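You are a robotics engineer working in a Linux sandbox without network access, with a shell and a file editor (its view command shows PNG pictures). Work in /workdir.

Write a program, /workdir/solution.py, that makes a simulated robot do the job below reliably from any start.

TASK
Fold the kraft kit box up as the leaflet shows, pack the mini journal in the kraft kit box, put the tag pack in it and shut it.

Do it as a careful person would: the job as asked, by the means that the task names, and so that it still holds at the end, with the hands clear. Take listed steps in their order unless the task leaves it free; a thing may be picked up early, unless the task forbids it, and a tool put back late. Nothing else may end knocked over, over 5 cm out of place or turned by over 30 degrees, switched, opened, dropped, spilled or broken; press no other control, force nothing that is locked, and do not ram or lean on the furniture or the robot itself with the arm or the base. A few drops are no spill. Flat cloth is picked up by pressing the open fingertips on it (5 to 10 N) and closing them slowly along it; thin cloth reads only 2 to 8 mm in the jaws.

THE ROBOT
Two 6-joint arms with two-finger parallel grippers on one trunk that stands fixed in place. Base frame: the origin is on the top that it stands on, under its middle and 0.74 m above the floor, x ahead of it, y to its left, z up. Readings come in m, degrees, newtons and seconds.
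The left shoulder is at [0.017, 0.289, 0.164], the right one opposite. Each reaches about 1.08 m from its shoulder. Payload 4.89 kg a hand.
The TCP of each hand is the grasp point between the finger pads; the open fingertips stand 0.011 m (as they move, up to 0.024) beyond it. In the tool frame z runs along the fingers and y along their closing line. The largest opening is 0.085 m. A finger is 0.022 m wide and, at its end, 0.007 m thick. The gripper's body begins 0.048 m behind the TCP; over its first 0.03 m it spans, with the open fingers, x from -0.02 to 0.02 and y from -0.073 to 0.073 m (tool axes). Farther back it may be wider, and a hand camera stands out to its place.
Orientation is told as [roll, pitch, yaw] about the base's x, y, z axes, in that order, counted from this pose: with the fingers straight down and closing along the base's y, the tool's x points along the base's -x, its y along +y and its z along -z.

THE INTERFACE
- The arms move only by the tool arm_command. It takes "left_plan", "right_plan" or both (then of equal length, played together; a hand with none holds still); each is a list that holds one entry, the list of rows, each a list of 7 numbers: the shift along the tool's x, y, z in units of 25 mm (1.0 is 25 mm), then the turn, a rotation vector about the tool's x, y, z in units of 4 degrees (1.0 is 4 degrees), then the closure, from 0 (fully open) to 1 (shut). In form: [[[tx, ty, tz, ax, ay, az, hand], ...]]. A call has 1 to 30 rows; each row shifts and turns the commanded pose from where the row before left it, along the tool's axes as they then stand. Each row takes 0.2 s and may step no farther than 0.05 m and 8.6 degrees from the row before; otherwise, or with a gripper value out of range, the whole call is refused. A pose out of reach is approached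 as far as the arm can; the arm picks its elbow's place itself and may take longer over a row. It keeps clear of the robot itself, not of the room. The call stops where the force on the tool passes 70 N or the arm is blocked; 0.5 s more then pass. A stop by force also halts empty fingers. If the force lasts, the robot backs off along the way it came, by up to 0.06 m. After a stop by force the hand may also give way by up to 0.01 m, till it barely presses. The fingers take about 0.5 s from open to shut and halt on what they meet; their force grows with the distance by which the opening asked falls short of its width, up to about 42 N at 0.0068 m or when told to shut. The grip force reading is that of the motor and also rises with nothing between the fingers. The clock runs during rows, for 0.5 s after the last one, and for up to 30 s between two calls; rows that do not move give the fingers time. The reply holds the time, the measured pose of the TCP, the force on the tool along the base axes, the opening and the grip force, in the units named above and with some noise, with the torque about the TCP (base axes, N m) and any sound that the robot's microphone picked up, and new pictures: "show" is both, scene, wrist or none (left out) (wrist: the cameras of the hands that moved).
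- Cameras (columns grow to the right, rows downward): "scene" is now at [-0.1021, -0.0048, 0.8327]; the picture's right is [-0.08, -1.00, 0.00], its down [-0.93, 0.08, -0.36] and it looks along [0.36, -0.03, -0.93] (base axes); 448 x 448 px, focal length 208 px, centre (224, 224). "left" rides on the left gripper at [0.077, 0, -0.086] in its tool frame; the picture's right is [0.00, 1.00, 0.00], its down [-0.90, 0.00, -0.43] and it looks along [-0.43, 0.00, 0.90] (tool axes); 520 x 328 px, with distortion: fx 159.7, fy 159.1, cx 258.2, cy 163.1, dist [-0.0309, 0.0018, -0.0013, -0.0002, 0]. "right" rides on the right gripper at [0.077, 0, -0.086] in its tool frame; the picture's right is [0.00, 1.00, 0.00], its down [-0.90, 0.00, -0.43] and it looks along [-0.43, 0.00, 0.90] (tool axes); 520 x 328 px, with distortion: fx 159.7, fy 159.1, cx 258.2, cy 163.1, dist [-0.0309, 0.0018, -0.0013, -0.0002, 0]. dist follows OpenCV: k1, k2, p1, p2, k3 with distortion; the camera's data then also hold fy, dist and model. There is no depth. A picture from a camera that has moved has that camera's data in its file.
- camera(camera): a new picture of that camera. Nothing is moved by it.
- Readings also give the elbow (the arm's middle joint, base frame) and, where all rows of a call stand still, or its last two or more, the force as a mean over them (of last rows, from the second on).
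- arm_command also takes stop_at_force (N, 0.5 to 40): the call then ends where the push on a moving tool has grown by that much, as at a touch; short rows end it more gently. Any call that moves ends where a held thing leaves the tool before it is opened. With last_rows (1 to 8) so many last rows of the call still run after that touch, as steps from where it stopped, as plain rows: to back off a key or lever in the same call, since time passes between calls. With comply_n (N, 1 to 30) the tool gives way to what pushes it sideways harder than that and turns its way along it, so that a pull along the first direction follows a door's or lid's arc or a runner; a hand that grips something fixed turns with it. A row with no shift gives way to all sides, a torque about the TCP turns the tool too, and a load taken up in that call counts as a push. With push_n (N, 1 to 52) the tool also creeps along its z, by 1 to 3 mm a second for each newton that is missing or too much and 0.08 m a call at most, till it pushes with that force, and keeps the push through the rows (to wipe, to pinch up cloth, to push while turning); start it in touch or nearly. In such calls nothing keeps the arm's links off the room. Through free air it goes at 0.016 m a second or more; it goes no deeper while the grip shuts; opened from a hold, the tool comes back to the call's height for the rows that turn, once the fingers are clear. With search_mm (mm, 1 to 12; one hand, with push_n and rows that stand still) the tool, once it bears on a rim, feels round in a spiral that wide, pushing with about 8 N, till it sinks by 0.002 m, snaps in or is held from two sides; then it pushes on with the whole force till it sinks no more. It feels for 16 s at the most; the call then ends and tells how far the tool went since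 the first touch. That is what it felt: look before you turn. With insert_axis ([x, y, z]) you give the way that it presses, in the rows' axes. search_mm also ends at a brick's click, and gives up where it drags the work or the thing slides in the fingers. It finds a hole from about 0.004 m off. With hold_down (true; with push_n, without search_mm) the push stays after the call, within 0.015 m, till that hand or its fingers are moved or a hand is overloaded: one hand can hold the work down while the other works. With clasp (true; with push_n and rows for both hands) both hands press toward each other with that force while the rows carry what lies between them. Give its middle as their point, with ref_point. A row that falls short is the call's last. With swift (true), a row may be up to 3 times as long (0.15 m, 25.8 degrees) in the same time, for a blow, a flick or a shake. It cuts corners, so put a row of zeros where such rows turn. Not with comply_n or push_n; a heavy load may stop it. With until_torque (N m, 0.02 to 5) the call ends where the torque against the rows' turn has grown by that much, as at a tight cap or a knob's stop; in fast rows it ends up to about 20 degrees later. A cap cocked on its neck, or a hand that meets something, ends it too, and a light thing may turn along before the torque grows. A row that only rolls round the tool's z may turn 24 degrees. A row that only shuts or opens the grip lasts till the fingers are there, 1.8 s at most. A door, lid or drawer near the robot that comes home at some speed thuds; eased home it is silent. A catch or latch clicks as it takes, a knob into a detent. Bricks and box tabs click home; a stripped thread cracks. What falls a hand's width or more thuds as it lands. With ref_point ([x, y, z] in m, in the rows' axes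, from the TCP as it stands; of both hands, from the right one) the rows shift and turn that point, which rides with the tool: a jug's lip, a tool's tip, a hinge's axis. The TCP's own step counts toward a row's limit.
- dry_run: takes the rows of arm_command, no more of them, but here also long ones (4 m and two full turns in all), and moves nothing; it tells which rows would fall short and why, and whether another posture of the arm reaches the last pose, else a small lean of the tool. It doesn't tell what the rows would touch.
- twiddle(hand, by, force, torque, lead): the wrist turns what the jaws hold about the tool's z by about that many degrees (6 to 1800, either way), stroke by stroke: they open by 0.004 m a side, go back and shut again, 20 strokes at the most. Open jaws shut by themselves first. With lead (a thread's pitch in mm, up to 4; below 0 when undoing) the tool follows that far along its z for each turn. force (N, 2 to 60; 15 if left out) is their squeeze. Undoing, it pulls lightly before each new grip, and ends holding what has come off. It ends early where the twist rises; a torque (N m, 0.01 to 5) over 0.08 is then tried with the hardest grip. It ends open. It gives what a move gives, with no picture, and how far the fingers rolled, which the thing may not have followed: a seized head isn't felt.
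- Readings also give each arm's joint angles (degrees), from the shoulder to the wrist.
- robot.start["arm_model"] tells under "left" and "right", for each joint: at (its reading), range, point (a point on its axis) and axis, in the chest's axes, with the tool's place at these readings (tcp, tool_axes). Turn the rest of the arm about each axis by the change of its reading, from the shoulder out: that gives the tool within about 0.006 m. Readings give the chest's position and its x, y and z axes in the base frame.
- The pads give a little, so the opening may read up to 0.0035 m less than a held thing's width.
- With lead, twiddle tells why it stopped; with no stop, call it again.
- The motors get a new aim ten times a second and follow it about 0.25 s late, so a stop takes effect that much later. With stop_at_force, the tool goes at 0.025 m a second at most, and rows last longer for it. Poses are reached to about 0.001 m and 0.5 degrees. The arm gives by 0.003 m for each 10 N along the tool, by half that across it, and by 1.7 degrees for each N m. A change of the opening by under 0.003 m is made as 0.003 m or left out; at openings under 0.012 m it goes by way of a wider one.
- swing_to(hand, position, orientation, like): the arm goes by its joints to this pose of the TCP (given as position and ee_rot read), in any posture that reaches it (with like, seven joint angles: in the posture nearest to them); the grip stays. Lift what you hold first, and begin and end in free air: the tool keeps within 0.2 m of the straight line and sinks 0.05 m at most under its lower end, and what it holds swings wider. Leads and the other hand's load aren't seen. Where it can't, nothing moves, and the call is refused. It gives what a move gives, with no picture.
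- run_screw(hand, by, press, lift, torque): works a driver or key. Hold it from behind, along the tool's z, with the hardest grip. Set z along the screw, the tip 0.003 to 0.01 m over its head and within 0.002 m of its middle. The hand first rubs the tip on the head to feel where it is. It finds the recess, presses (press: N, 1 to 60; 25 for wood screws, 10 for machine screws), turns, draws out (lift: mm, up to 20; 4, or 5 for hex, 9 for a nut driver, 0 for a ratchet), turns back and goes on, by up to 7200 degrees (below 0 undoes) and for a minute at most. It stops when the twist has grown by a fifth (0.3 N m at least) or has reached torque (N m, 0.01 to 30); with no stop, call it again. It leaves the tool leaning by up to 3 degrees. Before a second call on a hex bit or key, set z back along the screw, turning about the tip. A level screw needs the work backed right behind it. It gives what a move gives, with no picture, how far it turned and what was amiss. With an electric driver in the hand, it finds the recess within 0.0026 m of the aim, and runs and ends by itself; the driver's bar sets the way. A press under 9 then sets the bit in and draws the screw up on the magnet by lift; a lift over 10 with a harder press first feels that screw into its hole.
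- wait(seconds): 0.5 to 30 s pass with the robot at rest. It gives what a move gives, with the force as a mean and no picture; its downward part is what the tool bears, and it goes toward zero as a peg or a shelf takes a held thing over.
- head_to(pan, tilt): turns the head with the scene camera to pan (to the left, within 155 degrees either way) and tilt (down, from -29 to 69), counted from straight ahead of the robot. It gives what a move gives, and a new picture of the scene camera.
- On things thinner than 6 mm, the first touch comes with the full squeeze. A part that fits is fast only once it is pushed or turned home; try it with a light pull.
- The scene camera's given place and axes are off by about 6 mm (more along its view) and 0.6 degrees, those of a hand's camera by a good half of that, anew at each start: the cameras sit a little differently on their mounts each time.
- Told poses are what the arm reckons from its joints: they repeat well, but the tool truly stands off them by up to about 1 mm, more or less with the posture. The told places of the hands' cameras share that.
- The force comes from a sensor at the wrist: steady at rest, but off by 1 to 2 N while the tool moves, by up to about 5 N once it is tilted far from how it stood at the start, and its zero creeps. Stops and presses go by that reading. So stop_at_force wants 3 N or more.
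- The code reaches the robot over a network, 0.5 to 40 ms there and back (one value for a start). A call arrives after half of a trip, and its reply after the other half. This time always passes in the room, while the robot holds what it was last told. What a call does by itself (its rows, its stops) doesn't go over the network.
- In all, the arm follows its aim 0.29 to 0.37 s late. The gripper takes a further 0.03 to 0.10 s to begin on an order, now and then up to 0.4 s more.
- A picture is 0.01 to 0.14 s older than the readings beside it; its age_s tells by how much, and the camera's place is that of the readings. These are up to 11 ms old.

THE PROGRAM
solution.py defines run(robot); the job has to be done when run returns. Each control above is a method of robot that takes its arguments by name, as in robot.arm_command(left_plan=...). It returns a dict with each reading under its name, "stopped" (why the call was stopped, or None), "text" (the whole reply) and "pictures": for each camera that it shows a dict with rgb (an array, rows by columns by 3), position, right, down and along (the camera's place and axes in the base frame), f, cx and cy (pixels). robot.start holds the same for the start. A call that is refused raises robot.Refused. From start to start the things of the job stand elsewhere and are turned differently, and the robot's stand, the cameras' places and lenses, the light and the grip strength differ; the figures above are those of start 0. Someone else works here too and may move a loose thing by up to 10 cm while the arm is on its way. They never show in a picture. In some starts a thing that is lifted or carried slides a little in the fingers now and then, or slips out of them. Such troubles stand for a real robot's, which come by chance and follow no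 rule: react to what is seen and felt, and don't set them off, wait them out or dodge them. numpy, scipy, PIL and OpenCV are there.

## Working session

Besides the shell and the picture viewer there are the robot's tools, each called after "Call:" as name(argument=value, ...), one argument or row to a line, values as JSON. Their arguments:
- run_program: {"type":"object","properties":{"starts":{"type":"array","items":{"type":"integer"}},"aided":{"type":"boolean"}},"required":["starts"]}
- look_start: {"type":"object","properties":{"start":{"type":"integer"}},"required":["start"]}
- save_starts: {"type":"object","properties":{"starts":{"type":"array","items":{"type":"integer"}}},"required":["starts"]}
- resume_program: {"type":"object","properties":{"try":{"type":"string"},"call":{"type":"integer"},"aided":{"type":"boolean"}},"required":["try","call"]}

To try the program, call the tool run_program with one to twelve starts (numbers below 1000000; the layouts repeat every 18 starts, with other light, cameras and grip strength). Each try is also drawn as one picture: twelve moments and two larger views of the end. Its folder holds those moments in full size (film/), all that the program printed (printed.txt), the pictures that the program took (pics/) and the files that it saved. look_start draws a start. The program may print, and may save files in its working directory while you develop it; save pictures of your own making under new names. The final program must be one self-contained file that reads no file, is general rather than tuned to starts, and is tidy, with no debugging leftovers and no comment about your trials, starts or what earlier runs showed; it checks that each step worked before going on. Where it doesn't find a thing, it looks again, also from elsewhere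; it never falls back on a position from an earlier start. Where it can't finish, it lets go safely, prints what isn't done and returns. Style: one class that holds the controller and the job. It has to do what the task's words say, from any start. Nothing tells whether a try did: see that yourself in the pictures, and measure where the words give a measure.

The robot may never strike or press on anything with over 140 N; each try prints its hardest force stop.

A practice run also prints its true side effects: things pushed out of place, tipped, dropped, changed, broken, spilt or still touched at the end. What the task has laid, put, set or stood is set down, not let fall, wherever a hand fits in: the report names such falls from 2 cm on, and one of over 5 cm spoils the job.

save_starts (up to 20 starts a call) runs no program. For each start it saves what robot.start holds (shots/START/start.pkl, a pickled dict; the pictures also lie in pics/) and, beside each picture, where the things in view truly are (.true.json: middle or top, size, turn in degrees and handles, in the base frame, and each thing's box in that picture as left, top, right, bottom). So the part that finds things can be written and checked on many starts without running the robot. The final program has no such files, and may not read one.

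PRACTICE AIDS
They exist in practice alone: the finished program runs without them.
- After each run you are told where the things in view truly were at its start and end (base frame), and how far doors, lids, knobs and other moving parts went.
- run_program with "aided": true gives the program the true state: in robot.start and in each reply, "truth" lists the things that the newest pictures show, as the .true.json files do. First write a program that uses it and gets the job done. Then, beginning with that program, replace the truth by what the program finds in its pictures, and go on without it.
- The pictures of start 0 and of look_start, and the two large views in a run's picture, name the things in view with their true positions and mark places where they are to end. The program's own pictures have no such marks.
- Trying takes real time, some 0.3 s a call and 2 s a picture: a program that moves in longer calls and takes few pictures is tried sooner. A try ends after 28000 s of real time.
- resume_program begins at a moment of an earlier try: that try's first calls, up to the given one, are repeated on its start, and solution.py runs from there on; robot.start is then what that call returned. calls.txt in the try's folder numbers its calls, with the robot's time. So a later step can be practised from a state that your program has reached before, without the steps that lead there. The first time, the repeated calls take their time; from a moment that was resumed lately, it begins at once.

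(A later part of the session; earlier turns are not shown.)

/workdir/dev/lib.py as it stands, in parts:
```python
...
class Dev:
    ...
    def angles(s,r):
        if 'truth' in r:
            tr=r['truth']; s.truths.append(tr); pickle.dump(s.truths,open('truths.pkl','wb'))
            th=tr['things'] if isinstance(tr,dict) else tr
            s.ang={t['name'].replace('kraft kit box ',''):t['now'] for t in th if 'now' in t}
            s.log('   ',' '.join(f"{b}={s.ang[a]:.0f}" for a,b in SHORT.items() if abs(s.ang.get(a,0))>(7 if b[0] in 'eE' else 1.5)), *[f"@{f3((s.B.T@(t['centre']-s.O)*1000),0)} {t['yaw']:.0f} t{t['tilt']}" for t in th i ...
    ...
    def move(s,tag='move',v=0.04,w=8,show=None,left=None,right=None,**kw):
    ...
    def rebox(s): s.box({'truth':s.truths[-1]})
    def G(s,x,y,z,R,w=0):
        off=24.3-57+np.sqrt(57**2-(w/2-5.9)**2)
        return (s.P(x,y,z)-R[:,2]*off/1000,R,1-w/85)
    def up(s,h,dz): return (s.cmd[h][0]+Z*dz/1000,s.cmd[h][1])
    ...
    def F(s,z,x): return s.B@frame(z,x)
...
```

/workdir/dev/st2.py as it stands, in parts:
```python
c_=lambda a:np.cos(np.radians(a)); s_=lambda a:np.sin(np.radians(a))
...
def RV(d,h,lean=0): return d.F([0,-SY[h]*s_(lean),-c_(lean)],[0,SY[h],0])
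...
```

```bash
cd /workdir; ls dev; cat dev/lib.py; cat dev/st2.py; cat dev/st3.py; cat dev/e13.py
```

```text
e1.py
e10.py
e11.py
e12.py
e13.py
e2.py
e3.py
e4.py
e5.py
e6.py
e7.py
e8.py
e9.py
lib.py
mk.sh
st1.py
st2.py
st3.py
t.py
util.py
import numpy as np, json, pickle, time
import cv2
from scipy.spatial.transform import Rotation as Rot
R0=np.diag([-1.,1,-1])
Z=np.array([0,0,1.])
def unit(v): v=np.asarray(v,float); return v/np.linalg.norm(v)
def rot(axis,deg): return Rot.from_rotvec(unit(axis)*np.radians(deg)).as_matrix()
def rpy(R): return Rot.from_matrix(R@R0.T).as_euler('xyz',degrees=True).tolist()
def from_rpy(e): return Rot.from_euler('xyz',e,degrees=True).as_matrix()@R0
def frame(z,x):
    z=unit(z); x=np.asarray(x,float); x=unit(x-z*(x@z)); return np.array([x,np.cross(z,x),z]).T
def cam_pose(pos,along,down):
    along=unit(along); down=np.array(down,float);down=unit(down-along*(down@along))
    C=np.array([np.cross(down,along),down,along]).T
    Ct=np.array([[0,1,0],[-.903,0,-.43],[-.43,0,.903]]).T
    R=Rot.from_matrix(C@Ct.T).as_matrix()
    return np.array(pos)-R@np.array([.077,0,-.086]),R
def f3(v,n=4): return '['+' '.join(f'{x:.{n}f}' for x in v)+']'
def ik(h,p,R,flip=False):
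    """joint angles (as read) and the arm's points"""
    M=np.diag([1,1 if h=='left' else -1,1.]); p=M@p; z=M@R[:,2]; x=M@R[:,0]
    W=p-0.242*z; b=np.array([.06,.42,.164]); dv=W-b; rr=np.hypot(*dv[:2])
    if rr<.135: return None
    ph=np.arctan2(dv[1],dv[0])+np.arcsin(.134/rr); er=np.array([np.cos(ph),np.sin(ph),0]); el=np.cross(Z,er)
    a6=unit(np.cross(z,el))*(-1 if flip else 1); w1=W-.1*a6-b; r,hz=w1@er,w1[2]
    c=(r*r+hz*hz-.425**2-.392**2)/(2*.425*.392)
    if abs(c)>1: return None
    q4=np.arccos(c); q2=np.arctan2(r,hz)-np.arctan2(.392*np.sin(q4),.425+.392*c)
    q5=(np.degrees(q2+q4+np.arctan2(a6[2],a6@er))+66)%360-66
    q6=np.degrees(np.arctan2(np.cross(-el,z)@a6,-el@z))
    q7=np.degrees(np.arctan2(np.cross(-a6,x)@-z,-a6@x))
    return [float(v) for v in (-np.degrees(ph),np.degrees(q2),0,np.degrees(q4),q5,q6,q7)]
SHORT={'right side':'S+','left side':'S-','right front ear':'E+','left front ear':'E-','front wall':'F','wall top':'T','inner wall':'I','right back ear':'e+','left back ear':'e-','back wall':'B','lid':'L','right lid wing':'W+','left lid wing':'W-','lid flap':'P'}
class Dev:
    def __init__(s,robot):
        s.robot=robot; s.r=robot.start; s.logf=open('log.txt','w'); s.cmd={}; s.grip={}; s.truths=[]; s.n=0; s.B=np.eye(3); s.O=np.zeros(3)
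        for h in('left','right'):
            s.cmd[h]=s.meas(h); s.grip[h]=float(np.clip(1-s.r[h+'_width']/0.085,0,1))
            if s.grip[h]>0.97: s.grip[h]=1.0
    def log(s,*a): print(*a,file=s.logf,flush=True)
    def meas(s,h): return np.array(s.r[h+'_position']),from_rpy(s.r[h+'_ee_rot'])
    def note(s,tag,hands):
        r=s.r; t=f"{tag} {r['t']:.0f}s"
        for h in hands:
            p,R=s.meas(h); e=(p-s.cmd[h][0])*1000; a=np.degrees(Rot.from_matrix(R@s.cmd[h][1].T).magnitude())
            t+=f" | {h[0].upper()} p{f3(s.B.T@(p+R[:,2]*(24.3-57+np.sqrt(57**2-(r[h+'_width']*500-5.9)**2))/1000-s.O)*1000,1)}{(' e'+f3(s.B.T@e,1)) if np.linalg.norm(e)>1.2 else ''}{f' a{a:.1f}' if a>0.7 else ''} F{f3(s.B.T@r.get(h+'_mean force',r[h+'_wrist_force']),1)}"+(f" w{r[h+'_width']*1000:.1f}" if r[h+'_width']>0.0005 else '')
        if r.get('stopped'): t+=' STOP '+str(r['stopped'])[8:].replace('the force on the tool','F')[:45]
        for l in r['text'].split('\n'):
            if not l.startswith(('t:','left_','right_','chest','head','left joints','right joints','stop','pictures','truth')): t+=' ## '+l[:160]
        if tag[0]!='.' or 'STOP' in t or '##' in t: s.log(t)
    def swing(s,h,p,R,like=None):
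        kw={'like':like or ik(h,np.array(p),R)}
        try: s.r=s.robot.swing_to(hand=h,position=list(map(float,p)),orientation=rpy(R),**kw)
        except s.robot.Refused as e: s.log('swing refused',h,f3(p),e); return False
        s.cmd[h]=(np.array(p),R); s.note('.swing'+f3(s.r[h+'_joint angles'],0),[h]); return True
    def shot(s,cam):
        r=s.robot.camera(camera=cam); s.angles(r); return r['pictures'][cam]
    def angles(s,r):
        if 'truth' in r:
            tr=r['truth']; s.truths.append(tr); pickle.dump(s.truths,open('truths.pkl','wb'))
            th=tr['things'] if isinstance(tr,dict) else tr
            s.ang={t['name'].replace('kraft kit box ',''):t['now'] for t in th if 'now' in t}
            s.log('   ',' '.join(f"{b}={s.ang[a]:.0f}" for a,b in SHORT.items() if abs(s.ang.get(a,0))>(7 if b[0] in 'eE' else 1.5)), *[f"@{f3((s.B.T@(t['centre']-s.O)*1000),0)} {t['yaw']:.0f} t{t['tilt']}" for t in th if t['name']=='kraft kit box'])
    def dense(s,paths,v,w):
        """paths: hand -> list of (p,R,grip); equal length"""
        out={h:[] for h in paths}; cur={h:(*s.cmd[h],s.grip[h]) for h in paths}
        for k in range(len(next(iter(paths.values())))):
            n=1; tgt={}
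            for h in paths:
                e=paths[h][k]; p,R=np.asarray(e[0],float),e[1]; g=e[2] if len(e)>2 and e[2] is not None else cur[h][2]
                rv=Rot.from_matrix(cur[h][1].T@R).as_rotvec(); tgt[h]=(p,rv,g,R)
                n=max(n,int(np.ceil(np.linalg.norm(p-cur[h][0])/v-1e-6)),int(np.ceil(np.degrees(np.linalg.norm(rv))/w-1e-6)))
            for h in paths:
                p,rv,g,R=tgt[h]; p0,Ra,g0=cur[h]
                for i in range(1,n+1):
                    a=i/n; out[h].append((p0+(p-p0)*a,Ra@Rot.from_rotvec(rv*a).as_matrix(),g0+(g-g0)*a))
                cur[h]=(p,R,g)
        return out
    def rows(s,h,poses):
        p0,Ra=s.cmd[h]; rows=[]
        for p,R,g in poses:
            rows.append([*map(float,Ra.T@(p-p0)/0.025),*map(float,np.degrees(Rot.from_matrix(Ra.T@R).as_rotvec())/4),float(np.clip(g,0,1))]); p0,Ra=p,R
        return rows
    def move(s,tag='move',v=0.04,w=8,show=None,left=None,right=None,**kw):
        paths={h:p for h,p in(('left',left),('right',right)) if p is not None}
        d=s.dense(paths,v,w); n=len(next(iter(d.values())))
        for i in range(0,n,30):
            args={h+'_plan':[s.rows(h,d[h][i:i+30])] for h in d}
            if show and i+30>=n: args['show']=show
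            s.r=s.robot.arm_command(**args,**kw)
            for h in d:
                e=d[h][i:i+30][-1]; s.cmd[h]=e[:2]; s.grip[h]=e[2]
            s.note(tag,list(d))
            if 'out of reach' in s.r['text']: raise RuntimeError('short')
            if s.r['stopped'] or 'push_n' in kw or 'comply_n' in kw:
                for h in d: s.cmd[h]=s.meas(h)
            if s.r['stopped']: break
        if show: s.angles(s.r)
        return s.r
    def dry(s,left=None,right=None):
        paths={h:p for h,p in(('left',left),('right',right)) if p is not None}
        d=s.dense(paths,1,170)
        r=s.robot.dry_run(**{h+'_plan':[s.rows(h,d[h])] for h in d}); return r['text']
    def box(s,r=None):
        th=(r or s.robot.start)['truth']
        t=[t for t in th if t['name']=='kraft kit box'][0]
        ys=[t['yaw']-90]
        for q in th:
            n=q['name'][14:]; off={'front wall':90,'wall top':90,'inner wall':90,'back wall':-90,'lid':-90,'lid flap':-90,'left side':180,'right side':0}.get(n)
            if off is not None: ys.append(ys[0]+(np.degrees(np.arctan2(q['axis'][1],q['axis'][0]))+off-ys[0]+180)%360-180)
        s.B=rot(Z,np.mean(ys[1:] or ys)); s.O=np.array([*t['centre'][:2],0])
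    def rebox(s): s.box({'truth':s.truths[-1]})
    def G(s,x,y,z,R,w=0):
        off=24.3-57+np.sqrt(57**2-(w/2-5.9)**2)
        return (s.P(x,y,z)-R[:,2]*off/1000,R,1-w/85)
    def up(s,h,dz): return (s.cmd[h][0]+Z*dz/1000,s.cmd[h][1])
    def P(s,x,y,z): return s.O+s.B@np.array([x,y,z])/1000
    def F(s,z,x): return s.B@frame(z,x)
    def tip(s,xyz,R,g=1.0,off=(0,0,24)):
        return (s.P(*xyz)-R@np.array(off)/1000,R,g)
c_=lambda a:np.cos(np.radians(a)); s_=lambda a:np.sin(np.radians(a))
SY={'left':1,'right':-1}; OTHER={'left':'right','right':'left'}
def RV(d,h,lean=0): return d.F([0,-SY[h]*s_(lean),-c_(lean)],[0,SY[h],0])
def RN(d,n,lean=0,flip=1): return d.F([-n[0]*s_(lean),-n[1]*s_(lean),-c_(lean)],[flip*n[0],flip*n[1],0])
def sides(d,top=(66,22),hold=4):
    RL=RV(d,'left'); RR=RV(d,'right')
    d.swing('left',*d.tip((0,145,60),RL)[:2]); d.swing('right',*d.tip((0,-145,60),RR)[:2])
    def both(tag,pts,**kw):
        d.move(tag,left=[d.G(0,y+11,z,RL) for y,z in pts],right=[d.G(0,-y-11,z,RR) for y,z in pts],**kw)
    both('.down',[(134,24)]*3+[(134,4),(134,0),(128,0)])
    both('.lift',[(117,0),(117,0),(116,6),(114.5,11),(113,17),(112,22),(112,22)],v=0.003)
    both('.off',[(124,15),(132,10),(132,2)],v=0.008)
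    both('.on',[(124,2),(119,13),(111,24),(100,25),(88,25),(66,22),top],v=0.006)
    d.robot.wait(seconds=hold)
    both('sides',[(88,28),(100,30),(105,60)],v=0.02,show='wrist'); d.rebox()
def hold(d,h,x,y,depth=8,other=None):
    R=RV(d,h,15); o=OTHER[h]
    path={h:[d.G(x,y,70,R),d.G(x,y,14,R),d.G(x,y,9,R),d.G(x,y,6,R),d.G(x,y,6-depth/2,R),d.G(x,y,6-depth,R)]}
    if other: path[o]=other+other[-1:]*3
    d.move('.hold',v=0.025,**path)
def ear(d,h,sx,top=140,wait=4):
    sy=SY[h]
    def pt(a,r=33,z=None):
        b=min(a,80); lean=np.interp(a,[0,70,110],[8,8,0]); z=z or np.interp(a,[0,70,110],[12,16,26])
        m=np.array([s_(b),c_(b)]); R=RN(d,(m[0]*sx,m[1]*sy),lean)
        n=np.array([s_(a),c_(a)]); p=np.array([65.7+r*c_(a),90-r*s_(a)])+n*(1.5+11*abs(c_(a-b))+10*abs(s_(a-b)))
        return d.G(p[0]*sx,p[1]*sy,z,R)
    R=pt(0)[1]
    hold(d,OTHER[h],-25*sx,-50*sy,5,[d.G(97*sx,119*sy,70,R),d.G(97*sx,119*sy,40,R),d.G(97*sx,116*sy,12,R)])
    d.move('.ear',**{h:[pt(a) for a in (0,20,45)]},v=0.012)
    d.move('.ear',**{h:[pt(a) for a in (60,80,90,110,125,top,top,top)]},v=0.012)
    d.robot.wait(seconds=wait)
    d.move('.off',**{h:[pt(a) for a in (120,100,80,60)]+[pt(60,z=70),d.G(60*sx,110*sy,70,R)]},v=0.025)
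    d.move('.rel',**{OTHER[h]:[d.up(OTHER[h],70)]})
def straighten(d):
    RL=RV(d,'left'); RR=RV(d,'right')
    def both(tag,pts,**kw):
        d.move(tag,left=[d.G(0,y+11,z,RL) for y,z in pts],right=[d.G(0,-y-11,z,RR) for y,z in pts],**kw)
    both('.go',[(110,70),(110,28)])
    both('.push',[(95,28),(86,28),(86,28)],v=0.006)
    d.robot.wait(seconds=2)
    both('.off',[(105,28),(105,70)],v=0.015,show='wrist')
def front(d,k):
    h='right'; R=d.F([0,0,-1],[1,0,0]); T=lambda x,z,y=0:d.G(x+11,y,z,R)
    hold(d,'left',-35,45,11,[T(166,70),T(166,8),T(166,8)])
    arc=[T(69+x,z) for x,z in ((79.7,7),(78.3,16.6),(72.5,33.8),(67,42))]
    for i in (0,1):
        d.move('.in',right=[T(166,8),T(166,2),T(166,-2.5),T(158,-2.5)],v=0.02)
        d.move('.in',right=[T(148.5,-2.5)]*3,v=0.003)
        d.move('.arc',right=[T(149,0)]+arc,v=0.01)
        if i==0: d.robot.wait(seconds=2); d.move('.off',right=[T(170,42)],v=0.02)
    y=-15
    d.move('arc',right=[T(69+x,z,y) for x,z in ((60,48),(45,55),(25,63),(7,68),(-1,72),(-15,70),(-15,70))],v=0.008,show='wrist')
    for pts in (((41,59),),((29,47),(22,43)),((22,34),),((24,27),(25.5,24)))[:4-k%2]:
        d.move('over',right=[T(x,z,y) for x,z in pts+pts[-1:]],v=0.005,show='wrist')
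    d.robot.wait(seconds=5)
    d.move('.off',right=[T(20,36,y),T(14,50,y),T(14,95,y)],v=0.015,show='wrist')
def roll(d,k):
    y=-20
    def T(ax,az,bx,bz):
        t=np.degrees(np.arctan2(az-bz,bx-ax)); R=d.F([-s_(t),0,-c_(t)],[0,-1,0])
        return d.G((ax+bx)/2,y,(az+bz)/2,R,np.hypot(ax-bx,az-bz))
    d.move('.go',right=[T(60,130,130,82),T(60,130,130,82)])
    d.move('go',right=[T(42,72,111,25)],v=0.015,show='wrist')
    d.move('roll',right=[T(10,70,72,27),T(10,70,72,27)],v=0.008,show='wrist')
    for p in ((36,45,71.5,24),(42,30,71.5,22),(52,21,71.5,19),(60.5,18,71,18),(65.6,18,65.7,18)):
        d.move('roll',right=[T(*p)]*3,v=0.004,w=3,show='wrist')
    d.move('.rel',right=[T(50,18,81,18)]*4)
    d.move('rel',right=[T(50,70,81,70)],show='both')
    d.move('.rel',left=[d.up('left',70)])
def press_top(d):
    R=RV(d,'right'); T=lambda z:d.G(65.5,0,z,R)
    d.move('.go',right=[T(70),T(70),T(70),T(47)],v=0.02)
    for z in (40,36,32): d.move('press',right=[T(z),T(z)],v=0.002,show='wrist')
    d.move('.up',right=[T(70)],show='wrist')
def repose(d,x,y,psi):
    T=lambda z,w:d.G(65.5,0,z,RV(d,'right'),w)
    d.move('.grip',right=[T(70,40),T(70,40),T(70,40),T(16,40),T(16,20),T(16,0),T(16,0),T(16,0)],v=0.02)
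    d.B=rot(Z,psi); d.O=np.array([x,y,0])
    d.move('slide',right=[T(16,0),T(16,0)],v=0.012,w=4)
    d.move('.rel',right=[T(16,40)]*3)
    d.move('.rel',right=[T(70,40)],show='wrist'); d.rebox()
WING=dict(lift=[(23,0),(23,0),(22,5),(20.5,10),(19,15),(18.5,18),(18.5,18)],off=[(31,12),(38,8),(38,2)],on=[(29,2),(25,10),(19,19),(10,20),(0,20),(-16,18),(-24,16)])
def wings(d,zend=11):
    RL=RV(d,'left'); RR=RV(d,'right'); x=-183
    def both(tag,pts,**kw):
        d.move(tag,left=[d.G(x,81.8+y+11,z,RL) for y,z in pts],right=[d.G(x,-81.8-y-11,z,RR) for y,z in pts],**kw)
    both('.go',[(40,70),(40,24),(40,8)],v=0.03)
    both('.down',[(40,3),(40,1),(40,-1),(34,-1)],v=0.004)
    both('lift',WING['lift'],v=0.003,show='wrist')
    both('.off',WING['off'],v=0.008,show='wrist')
    both('on',WING['on']+[(-31,zend)]*2,v=0.005,show='wrist')
    d.robot.wait(seconds=5)
    both('.off',[(-24,17),(-14,22),(0,24),(15,24),(20,70)],v=0.008,show='wrist'); d.rebox()
def flap(d,zend=11):
    R=d.F([0,0,-1],[0,1,0]); R=d.F([0,0,-1],[-1,0,0]); y=30
    T=lambda a,z:d.G(-236-a-11,y,z,R)
    hold(d,'right',-150,-40,14,[T(40,70),T(40,8),T(40,8)])
    d.move('.down',left=[T(40,3),T(40,1),T(40,-2),T(34,-2)],v=0.004)
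    d.move('in',left=[T(25,-2)]*2,v=0.003)
    d.move('lift',left=[T(a,z) for a,z in ((25,0),(24,5),(22.5,10),(21,14),(20,17),(20,17))],v=0.003,show='wrist')
    d.move('.off',left=[T(*p) for p in WING['off']],v=0.008,show='wrist')
    d.move('on',left=[T(*p) for p in WING['on']+[(-31,zend)]*2],v=0.005,show='wrist')
    d.robot.wait(seconds=5)
    d.move('.off',left=[T(*p) for p in [(-24,17),(-14,22),(0,24),(15,24),(20,70)]],v=0.008,show='wrist')
    d.move('.rel',right=[d.up('right',70)]); d.rebox()
def pin(d,h,x,y,force,other=None,lean=15):
    R=RV(d,h,lean); o=OTHER[h]
    path={h:[d.G(x,y,70,R),d.G(x,y,14,R),d.G(x,y,8,R),d.G(x,y,5.5,R)]}
    if other: path[o]=other+other[-1:]
    d.move('.pin',v=0.025,**path)
    d.move('pin',**{h:[d.cmd[h]]*10},push_n=force,hold_down=True)
def raise_lid(d):
    R=d.F([0,0,-1],[-1,0,0]); y=20
    T=lambda a,z:d.G(-69-a-11,y,z,R); A=lambda t,r=165.5,dz=0:T(r*c_(t),r*s_(t)-dz)
    pin(d,'right',0,y,30,[T(180,70),T(180,8),T(180,4)])
    d.move('.in',left=[T(178,1),T(168,1),T(167,1)],v=0.003)
    d.move('.in',left=[T(167,-1.5)]*2,v=0.001)
    d.move('in',left=[T(166,-1.5)]*2,v=0.001)
    d.move('arc',left=[A(t) for t in (0,3,8,15,22,30,30)],v=0.012,show='wrist')
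    d.robot.wait(seconds=2)
    d.move('.off',left=[T(175,70),T(178,15)],v=0.025,show='wrist')
def grip_front(d,lean=45,y=-45):
    R=RV(d,'right',lean); T=lambda t,w:d.G(65.5,y-t*s_(lean),27+t*c_(lean),R,w)
    d.move('.up',right=[d.up('right',60)])
    d.move('.grip',right=[T(60,36),T(60,36),T(0,36),T(0,20),T(0,0),T(0,0),T(0,0)],v=0.02)
    return T
def raise_lid(d):
    R=d.F([0,0,-1],[-1,0,0]); y=30
    T=lambda a,z:d.G(-69-a-11,y,z,R); A=lambda t,r=165.5,dz=0:T(r*c_(t),r*s_(t)-dz)
    d.move('.in',left=[T(178,4)])
    d.move('.in',left=[T(178,1),T(168,1),T(167,1)],v=0.003)
    d.move('.in',left=[T(167,-1.5)]*2,v=0.001)
    d.move('in',left=[T(166,-1.5)]*2,v=0.001)
    d.move('arc',left=[A(t,166) for t in (0,3,8,15,22,30,38)],v=0.012,show='wrist')
    d.move('arc',left=[A(t,167,dz) for t,dz in ((46,3),(54,8),(62,14),(70,18),(80,20),(90,20),(97,20))],v=0.015,show='wrist')
    d.robot.wait(seconds=5)
    d.move('.off',left=[A(t,167,20) for t in (80,65,50)]+[T(125,105)],v=0.025,show='wrist')
def shut(d,G):
    R=d.F([0,0,-1],[-1,0,0]); y=30
    T=lambda a,z:d.G(-69-a-11,y,z,R); A=lambda t,r=165.5,dz=0:T(r*c_(t),r*s_(t)-dz)
    Lp=lambda l,r=108:T(-r*s_(l)+1.5*c_(l),40.5+r*c_(l)+1.5*s_(l))
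    d.move('shut',left=[A(t,167,20) for t in (54,65,80,90,97)]+[Lp(l) for l in (20,32,45)],v=0.02,show='wrist')
    d.move('.rel',right=[G(0,36)]*3+[G(70,36)])
    for ls in ((45,),(55,65),(72,),(78,),(84,),(90,),(93,)):
        d.move('shut',left=[Lp(l) for l in ls+ls[-1:]],v=0.006,show='wrist')
    d.move('rel',left=[d.up('left',30),d.up('left',100)],v=0.01,show='wrist')
    d.robot.wait(seconds=10); d.angles(d.robot.camera(camera='left'))
def run(robot):
    d=Dev(robot); d.angles(robot.camera(camera='right')); d.rebox()
    G=grip_front(d); raise_lid(d); shut(d,G)
```

Call:
resume_program(
  try="021_start7",
  call=111,
  aided=true,
)

```text
start 7: the program crashed; ended at 274 s after 3 calls; force stops 0; side effects: none; picture: runs/022_start7/film.png
truly, at the start (base frame, m): kraft kit box middle [0.22, 0.011, 0.002], turned 118.0 degrees; mini journal middle [0.211, -0.243, 0.009], turned 47.0 degrees; kraft kit box inside top [0.218, 0.01, 0.003], turned 118.0 degrees; tag pack middle [0.138, 0.236, 0.008], turned 101.0 degrees; kraft kit box inner wall middle [0.338, 0.073, 0.002], turned to 0.0 degrees (shut 90.0, open 0.0); kraft kit box left front ear middle [0.349, -0.041, 0.002], turned to 0.0 degrees (shut 90.0, open 0.0); kraft kit box wall top middle [0.319, 0.063, 0.002], turned to -0.0 degrees (shut 90.0, open 0.0); kraft kit box right front ear middle [0.25, 0.147, 0.002], turned to 0.0 degrees (shut 90.0, open 0.0); kraft kit box left side middle [0.269, -0.083, 0.002], turned to 0.0 degrees (shut 90.0, open 0.0); kraft kit box front wall middle [0.298, 0.052, 0.002], turned to -0.0 degrees (shut 90.0, open 0.0)
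truly, at the end (base frame, m): kraft kit box middle [0.313, -0.017, 0.002], turned 70.0 degrees; mini journal middle [0.211, -0.243, 0.009], turned 47.0 degrees; kraft kit box inside top [0.312, -0.016, 0.003], turned 70.0 degrees; tag pack middle [0.138, 0.236, 0.008], turned 101.0 degrees; kraft kit box lid flap middle [0.093, 0.064, 0.022], turned to 91.9 degrees (shut 90.0, open 0.0); kraft kit box left side middle [0.283, -0.098, 0.021], turned to 88.4 degrees (shut 90.0, open 0.0); kraft kit box lid middle [0.152, 0.043, 0.005], turned to -2.0 degrees (shut 90.0, open 0.0); kraft kit box wall top middle [0.375, -0.039, 0.041], turned to 83.0 degrees (shut 90.0, open 0.0); kraft kit box inner wall middle [0.372, -0.038, 0.022], turned to 95.9 degrees (shut 90.0, open 0.0); kraft kit box right lid wing middle [0.178, 0.119, 0.02], turned to 95.6 degrees (shut 90.0, open 0.0); kraft kit box front wall middle [0.379, -0.041, 0.021], turned to 89.2 degrees (shut 90.0, open 0.0); kraft kit box left lid wing middle [0.122, -0.032, 0.02], turned to 95.9 degrees (shut 90.0, open 0.0); kraft kit box left back ear middle [0.229, -0.055, 0.021], turned to 88.3 degrees (shut 90.0, open 0.0); kraft kit box back wall middle [0.23, 0.014, 0.003], turned to 3.4 degrees (shut 90.0, open 0.0); kraft kit box right side middle [0.343, 0.065, 0.021], turned to 88.4 degrees (shut 90.0, open 0.0); kraft kit box right back ear middle [0.273, 0.067, 0.021], turned to 87.7 degrees (shut 90.0, open 0.0)
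truly, parts that move: kraft kit box inner wall turns from 90 (shut) to 0 (open) degrees: 0 at the start, 0 to 95.9 on the way, 95.9 at the end; kraft kit box left front ear turns from 90 (shut) to 0 (open) degrees: 0 at the start, 0 to 89.5 on the way, 89.5 at the end; kraft kit box wall top turns from 90 (shut) to 0 (open) degrees: -0 at the start, -0 to 83 on the way, 83 at the end; kraft kit box right front ear turns from 90 (shut) to 0 (open) degrees: 0 at the start, 0 to 0 on the way, 0 at the end; kraft kit box left side turns from 90 (shut) to 0 (open) degrees: 0 at the start, 0 to 88.4 on the way, 88.4 at the end; kraft kit box front wall turns from 90 (shut) to 0 (open) degrees: -0 at the start, -0 to 89.2 on the way, 89.2 at the end; kraft kit box right lid wing turns from 90 (shut) to 0 (open) degrees: 95.8 at the start, 95.6 to 95.8 on the way, 95.6 at the end; kraft kit box left lid wing turns from 90 (shut) to 0 (open) degrees: 96 at the start, 95.9 to 96 on the way, 95.9 at the end
Traceback (most recent call last):
  File "solution.py", line 271, in run
    G=grip_front(d); raise_lid(d); shut(d,G)
  File "solution.py", line 246, in grip_front
    d.move('.grip',right=[T(60,36),T(60,36),T(0,36),T(0,20),T(0,0),T(0,0),T(0,0)],v=0.02)
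    ~~~~~~^^^^^^^^^^^^^^^^^^^^^^^^^^^^^^^^^^^^^^^^^^^^^^^^^^^^^^^^^^^^^^^^^^^^^^^^^^^^^^^
  File "solution.py", line 94, in move
    if 'out of reach' in s.r['text']: raise RuntimeError('short')
                                      ^^^^^^^^^^^^^^^^^^^^^^^^^^^
RuntimeError: short
```

```bash
cd /workdir; cat runs/022_start7/log.txt; tail -5 runs/022_start7/calls.txt; cat dev/e12.py dev/e10.py dev/e7.py; tail -30 runs/021_start7/log.txt
```

```text
    S+=88 S-=88 E-=90 F=89 T=83 I=96 e+=88 e-=88 B=3 L=-2 W+=96 P=92 @[314 -17 1] 70 t0
.grip 274s | R p[57.2 -76.1 58.0] e[-8.1 -29.4 31.2] a3.4 F[1.3 0.5 0.0] w36.0 ## right hand out of reach, approached as far as the arm can: row 7 (row 7: the arm would meet the robot's body; short by 0.015 m and 3.0 degrees)
110 268.9 s wait
111 270.5 s arm_command
112 270.5 s camera
113 271.6 s arm_command
114 273.6 s arm_command
def run(robot):
    d=Dev(robot); d.angles(robot.camera(camera='right')); d.rebox()
    R=d.F([0,0,-1],[-1,0,0]); y=20
    T=lambda a,z:d.G(-236-a-11,y,z,R)
    pin(d,'right',-150,y,45,[T(38,70),T(38,8),T(38,4)])
    d.move('in',left=[T(38,1),T(33,1),T(29,1),T(29,1)],v=0.002)
    d.move('down',left=[T(29,-2)]*2,v=0.001)
    d.move('in',left=[T(26.5,-2)]*2,v=0.001,show='wrist')
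    for p in ((26.5,0),(26.5,2)),((26,5),),((24.5,10),),((23,14),(21.5,17)):
        d.move('lift',left=[T(a,z) for a,z in p],v=0.003,show='wrist')
    d.move('.off',left=[T(*p) for p in WING['off']],v=0.008,show='wrist')
    d.move('on',left=[T(*p) for p in WING['on']+[(-31,11)]*2],v=0.005,show='wrist')
    d.robot.wait(seconds=5)
    d.move('.off',left=[T(*p) for p in [(-24,17),(-14,22),(0,24),(15,24),(20,70)]],v=0.008,show='wrist')
    d.move('.rel',right=[d.up('right',70)]); d.rebox()
    raise_lid(d)
def run(robot):
    d=Dev(robot); d.angles(robot.start); d.box(); y=-18
    d.log(robot.start['left_wrist_force'],robot.start['right_width'])
    def T(ax,az,bx,bz):
        t=np.degrees(np.arctan2(az-bz,bx-ax)); R=d.F([-s_(t),0,-c_(t)],[0,-1,0])
        return d.G((ax+bx)/2,y,(az+bz)/2,R,np.hypot(ax-bx,az-bz))
    for p in ((50,14,71.5,14),(48,9,71.5,9),(55,10,71,10),(59,12,71,12),(65.6,13,65.7,13),(65.6,15,65.7,15),(65.6,11,65.7,11),(65.6,8,65.7,8)):
        d.move('roll',right=[T(*p)]*3,v=0.004,w=3,show='wrist')
    d.move('.rel',right=[T(50,12,81,12)]*4)
    d.move('rel',right=[T(50,70,81,70)],show='both')
    d.move('.rel',left=[d.up('left',70)])
def run(robot):
    d=Dev(robot); d.box(); k=[182.4,188.2,177.8,219.6].index(robot.start['pictures']['scene']['f'])
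    sides(d,top=(62,17),hold=6)
    ear(d,'right',1,147); ear(d,'left',1,147); d.rebox(); straighten(d); d.rebox()
    front(d,k); roll(d,k)
    S+=88 S-=88 F=89 T=83 I=96 e+=88 e-=88 W+=96 W-=96 @[310 -19 2] 70 t0
pin 225s | R p[-149.3 21.9 4.8] e[0.6 2.1 -0.7] F[0.2 -13.7 35.6]
in 227s | L p[-277.4 20.0 0.3] e[-1.4 -0.2 -0.7] F[-5.5 -1.5 0.3]
down 228s | L p[-277.0 20.2 -0.1] e[-1.0 0.1 1.9] F[-4.0 0.8 2.7]
in 230s | L p[-276.9 19.9 0.1] e[-3.1 -0.1 2.1] a0.7 F[-15.5 0.7 9.4]
    S+=88 S-=88 F=89 T=83 I=96 e-=88 W+=96 W-=96 @[1 3 2] 70 t0
lift 232s | L p[-276.9 19.9 1.0] e[-3.1 -0.1 -1.0] a0.7 F[-10.6 0.2 -0.4]
    S+=88 S-=88 F=89 T=83 I=96 e-=88 W+=96 W-=96 P=2 @[1 3 2] 70 t0
lift 232s | L p[-276.1 20.4 3.6] e[-2.8 0.4 -1.4] a0.8 F[-12.4 -0.1 -1.6]
    S+=88 S-=88 F=89 T=83 I=96 e-=88 W+=96 W-=96 P=7 @[1 3 2] 70 t0
lift 234s | L p[-275.1 20.7 8.4] e[-3.3 0.8 -1.6] a0.9 F[-11.4 -0.6 -3.2]
    S+=88 S-=88 F=89 T=83 I=96 e-=88 W+=96 W-=96 P=16 @[1 3 2] 70 t0
lift 235s | L p[-272.3 20.9 15.8] e[-3.5 0.8 -1.2] F[-11.1 1.7 0.6]
    S+=88 S-=88 F=89 T=83 I=96 e-=88 W+=96 W-=96 P=31 @[1 3 2] 70 t0
    S+=88 S-=88 F=89 T=83 I=96 e-=88 W+=96 W-=96 P=10 @[1 3 2] 70 t0
on 241s | L p[-218.9 20.0 14.2] e[-4.4 0.4 3.1] a3.5 F[-19.1 3.3 7.6]
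    S+=88 S-=88 F=89 T=83 I=96 e+=88 e-=88 W+=96 W-=96 P=156 @[1 3 2] 70 t0
    S+=88 S-=88 F=89 T=83 I=96 e-=88 W+=96 W-=96 P=92 @[2 3 2] 70 t0
pin 257s | R p[0.8 23.7 4.9] e[0.8 3.3 -0.7] a1.0 F[-2.5 -2.4 31.3]
in 263s | L p[-248.5 20.1 0.0] e[-2.4 0.1 1.5] F[-7.2 0.4 4.3]
arc 266s | L p[-224.1 20.2 83.6] F[-3.6 -0.1 0.5]
    S+=88 S-=88 F=89 T=83 I=96 e-=88 B=19 L=15 W+=96 W-=96 P=93 @[0 0 1] 70 t0
    S+=88 S-=88 F=89 T=83 I=96 e-=88 B=3 L=-2 W+=96 W-=96 P=92 @[1 0 1] 70 t0
```

```bash
cd /workdir; cat dev/mk.sh; sed -i 's/def grip_front(d,lean=45,y=-45)/def grip_front(d,lean=28,y=-52)/; s/27+t\*c_(lean)/22+t*c_(lean)/' dev/st3.py
python - <<'E'
s=open('/workdir/dev/st3.py').read()
s=s.replace("[Lp(l) for l in (20,32,45)]","[Lp(l) for l in (20,28,35)]").replace("for ls in ((45,),(55,65)","for ls in ((35,),(45,),(55,65)")
open('/workdir/dev/st3.py','w').write(s)
E
cd dev; bash mk.sh st2.py st3.py e13.py
```

```text
#!/bin/sh
cd /workdir/dev; cat lib.py "$@" > ../solution.py; python3 -m py_compile ../solution.py
```

Call:
resume_program(
  try="021_start7",
  call=111,
  aided=true,
)

```text
start 7: the program ran to its end; ended at 327 s after 24 calls; force stops 0; side effects: none; picture: runs/023_start7/film.png
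truly, at the start (base frame, m): kraft kit box middle [0.22, 0.011, 0.002], turned 118.0 degrees; mini journal middle [0.211, -0.243, 0.009], turned 47.0 degrees; kraft kit box inside top [0.218, 0.01, 0.003], turned 118.0 degrees; tag pack middle [0.138, 0.236, 0.008], turned 101.0 degrees; kraft kit box inner wall middle [0.338, 0.073, 0.002], turned to 0.0 degrees (shut 90.0, open 0.0); kraft kit box left front ear middle [0.349, -0.041, 0.002], turned to 0.0 degrees (shut 90.0, open 0.0); kraft kit box wall top middle [0.319, 0.063, 0.002], turned to -0.0 degrees (shut 90.0, open 0.0); kraft kit box right front ear middle [0.25, 0.147, 0.002], turned to 0.0 degrees (shut 90.0, open 0.0); kraft kit box left side middle [0.269, -0.083, 0.002], turned to 0.0 degrees (shut 90.0, open 0.0); kraft kit box front wall middle [0.298, 0.052, 0.002], turned to -0.0 degrees (shut 90.0, open 0.0)
truly, at the end (base frame, m): mini journal middle [0.211, -0.243, 0.009], turned 47.0 degrees; tag pack middle [0.138, 0.236, 0.008], turned 101.0 degrees
truly, parts that move: kraft kit box inner wall turns from 90 (shut) to 0 (open) degrees: 0 at the start, 0 to 97.3 on the way, 97.1 at the end; kraft kit box left front ear turns from 90 (shut) to 0 (open) degrees: 0 at the start, 0 to 89.6 on the way, 89.5 at the end; kraft kit box wall top turns from 90 (shut) to 0 (open) degrees: -0 at the start, -0 to 83.4 on the way, 81.7 at the end; kraft kit box right front ear turns from 90 (shut) to 0 (open) degrees: 0 at the start, 0 to 0 on the way, 0 at the end; kraft kit box left side turns from 90 (shut) to 0 (open) degrees: 0 at the start, 0 to 88.5 on the way, 88.5 at the end; kraft kit box front wall turns from 90 (shut) to 0 (open) degrees: -0 at the start, -0 to 90.2 on the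 way, 89.3 at the end; kraft kit box lid flap turns from 90 (shut) to 0 (open) degrees: 91.9 at the start, 91.8 to 91.9 on the way, 91.8 at the end; kraft kit box right side turns from 90 (shut) to 0 (open) degrees: 88.4 at the start, 88.4 to 88.5 on the way, 88.5 at the end
```

```bash
cd /workdir; cat runs/023_start7/log.txt
```

```text
    S+=88 S-=88 E-=90 F=89 T=83 I=96 e+=88 e-=88 B=3 L=-2 W+=96 P=92 @[314 -17 1] 70 t0
in 282s | L p[-248.4 29.9 0.0] e[-2.3 0.0 1.5] F[-5.3 2.0 4.5]
arc 285s | L p[-211.7 30.2 102.4] F[-1.7 0.8 0.1]
    S+=88 S-=88 E-=90 F=90 T=83 I=97 e-=88 B=27 L=14 W+=96 W-=96 P=92 @[-1 -0 3] 70 t1
arc 289s | L p[-60.0 30.5 145.9] F[-0.5 0.5 -0.4]
    S-=88 E-=90 F=90 T=83 I=97 e+=90 e-=90 B=91 L=10 W+=96 W-=96 P=92 @[-1 -0 3] 70 t1
    S+=88 S-=88 E-=90 F=89 T=83 I=97 e-=88 B=46 W+=96 W-=96 P=92 @[-2 -1 2] 70 t0
shut 300s | L p[-19.6 31.2 130.4] e[-0.3 1.3 0.6] F[-0.9 -0.5 0.2]
    S-=88 E-=90 F=90 T=83 I=97 e+=90 e-=90 B=91 L=34 W+=96 W-=96 P=92 @[-1 -0 3] 70 t1
shut 303s | L p[-19.6 31.3 130.5] e[-0.4 1.4 0.7] F[0.4 -0.0 -0.0] ## heard: thud
     @[217 -70 -673] 108 t154
shut 305s | L p[-5.3 31.5 118.2] e[-0.7 1.6 0.3] F[0.2 0.2 -0.4]
     @[217 -70 -673] 108 t154
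shut 307s | L p[16.9 31.1 87.1] e[-0.3 1.1 -0.4] F[0.1 -0.2 0.1]
     @[217 -70 -673] 108 t154
shut 309s | L p[21.8 31.1 75.3] e[-0.5 1.2 0.0] F[0.4 -0.3 0.0]
     @[217 -70 -673] 108 t154
shut 310s | L p[24.7 31.2 64.3] e[-0.6 1.3 -0.1] F[0.2 0.2 -0.2]
     @[217 -70 -673] 108 t154
shut 311s | L p[27.0 31.2 52.9] e[-0.3 1.2 -0.4] F[0.3 -0.1 0.0]
     @[217 -70 -673] 108 t154
shut 312s | L p[27.5 31.1 41.7] e[-0.5 1.1 -0.3] F[0.5 -0.0 0.5]
     @[217 -70 -673] 108 t154
shut 314s | L p[27.6 30.8 36.4] F[0.3 0.1 0.1]
     @[217 -70 -673] 108 t154
rel 316s | L p[27.3 31.5 136.3] e[-0.6 1.6 -0.0] F[0.3 0.0 -0.4]
     @[217 -70 -673] 108 t154
     @[217 -70 -673] 108 t154
```

```bash
cd /workdir/dev; cat > e14.py <<'E'
def shut(d):
    R=d.F([0,0,-1],[-1,0,0]); y=30
    T=lambda a,z:d.G(-69-a-11,y,z,R); A=lambda t,r=165.5,dz=0:T(r*c_(t),r*s_(t)-dz)
    Lp=lambda l,r=108,b=0:T(b-r*s_(l)+1.5*c_(l),40.5+r*c_(l)+1.5*s_(l))
    H=lambda z,yy=-88:d.G(20,yy,z,RV(d,'right',20))
    d.move('.rel',right=[d.cmd['right']+(0.6,)]*3+[d.up('right',60)])
    d.move('.hold',right=[H(75),H(75),H(75),H(46)],v=0.02)
    d.move('hold',right=[H(36),H(36),H(36)],v=0.002,show='wrist')
    d.move('shut',left=[A(t,167,20) for t in (54,65,80,90,97)]+[Lp(l) for l in (20,28,35)],v=0.02,show='wrist')
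    d.move('shut',left=[Lp(l) for l in (45,55,60,60)],v=0.012,show='wrist')
    d.move('rel',right=[H(44),H(44),H(48,-110),H(80,-140)],v=0.01,show='wrist')
    for ls in ((66,),(72,),(76,),(80,),(84,),(90,),(93,)):
        d.move('shut',left=[Lp(l) for l in ls+ls[-1:]],v=0.006,show='wrist')
    d.move('rel',left=[d.up('left',30),d.up('left',100)],v=0.01,show='wrist')
    d.robot.wait(seconds=10); d.angles(d.robot.camera(camera='left'))
def run(robot):
    d=Dev(robot); d.angles(robot.camera(camera='right')); d.rebox()
    shut(d)
E
bash mk.sh st2.py st3.py e14.py; tail -26 ../runs/023_start7/calls.txt
```

```text
110 268.9 s wait
111 270.5 s arm_command
112 270.6 s camera
113 271.6 s arm_command
114 275.9 s arm_command
115 276.7 s arm_command
116 279.2 s arm_command
117 280.6 s arm_command
118 281.7 s arm_command
119 284.7 s arm_command
120 288.8 s arm_command
121 294.3 s wait
122 296.4 s arm_command
123 300.4 s arm_command
124 302.1 s arm_command
125 303.1 s arm_command
126 304.8 s arm_command
127 307.2 s arm_command
128 308.7 s arm_command
129 309.9 s arm_command
130 311.2 s arm_command
131 312.4 s arm_command
132 313.5 s arm_command
133 316.1 s arm_command
134 326.7 s wait
135 326.7 s camera
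```

Call:
resume_program(
  try="023_start7",
  call=122,
  aided=true,
)

```text
start 7: the program ran to its end; ended at 333 s after 17 calls; force stops 1, the hardest at 72 N; side effects: kit box on the floor; picture: runs/024_start7/film.png
truly, at the start (base frame, m): kraft kit box middle [0.22, 0.011, 0.002], turned 118.0 degrees; mini journal middle [0.211, -0.243, 0.009], turned 47.0 degrees; kraft kit box inside top [0.218, 0.01, 0.003], turned 118.0 degrees; tag pack middle [0.138, 0.236, 0.008], turned 101.0 degrees; kraft kit box inner wall middle [0.338, 0.073, 0.002], turned to 0.0 degrees (shut 90.0, open 0.0); kraft kit box left front ear middle [0.349, -0.041, 0.002], turned to 0.0 degrees (shut 90.0, open 0.0); kraft kit box wall top middle [0.319, 0.063, 0.002], turned to -0.0 degrees (shut 90.0, open 0.0); kraft kit box right front ear middle [0.25, 0.147, 0.002], turned to 0.0 degrees (shut 90.0, open 0.0); kraft kit box left side middle [0.269, -0.083, 0.002], turned to 0.0 degrees (shut 90.0, open 0.0); kraft kit box front wall middle [0.298, 0.052, 0.002], turned to -0.0 degrees (shut 90.0, open 0.0)
truly, at the end (base frame, m): mini journal middle [0.211, -0.243, 0.009], turned 47.0 degrees; tag pack middle [0.138, 0.236, 0.008], turned 101.0 degrees
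truly, parts that move: kraft kit box inner wall turns from 90 (shut) to 0 (open) degrees: 0 at the start, 0 to 97.3 on the way, 83.8 at the end; kraft kit box left front ear turns from 90 (shut) to 0 (open) degrees: 0 at the start, 0 to 89.6 on the way, 89.5 at the end; kraft kit box wall top turns from 90 (shut) to 0 (open) degrees: -0 at the start, -0 to 95.1 on the way, 95.1 at the end; kraft kit box right front ear turns from 90 (shut) to 0 (open) degrees: 0 at the start, 0 to 0 on the way, 0 at the end; kraft kit box left side turns from 90 (shut) to 0 (open) degrees: 0 at the start, 0 to 89.6 on the way, 89.6 at the end; kraft kit box front wall turns from 90 (shut) to 0 (open) degrees: -0 at the start, -0 to 90 on the way, 89.2 at the end; kraft kit box lid flap turns from 90 (shut) to 0 (open) degrees: 91.9 at the start, 91.6 to 91.9 on the way, 91.6 at the end; kraft kit box right side turns from 90 (shut) to 0 (open) degrees: 88.4 at the start, 88.4 to 89.6 on the way, 89.6 at the end
```

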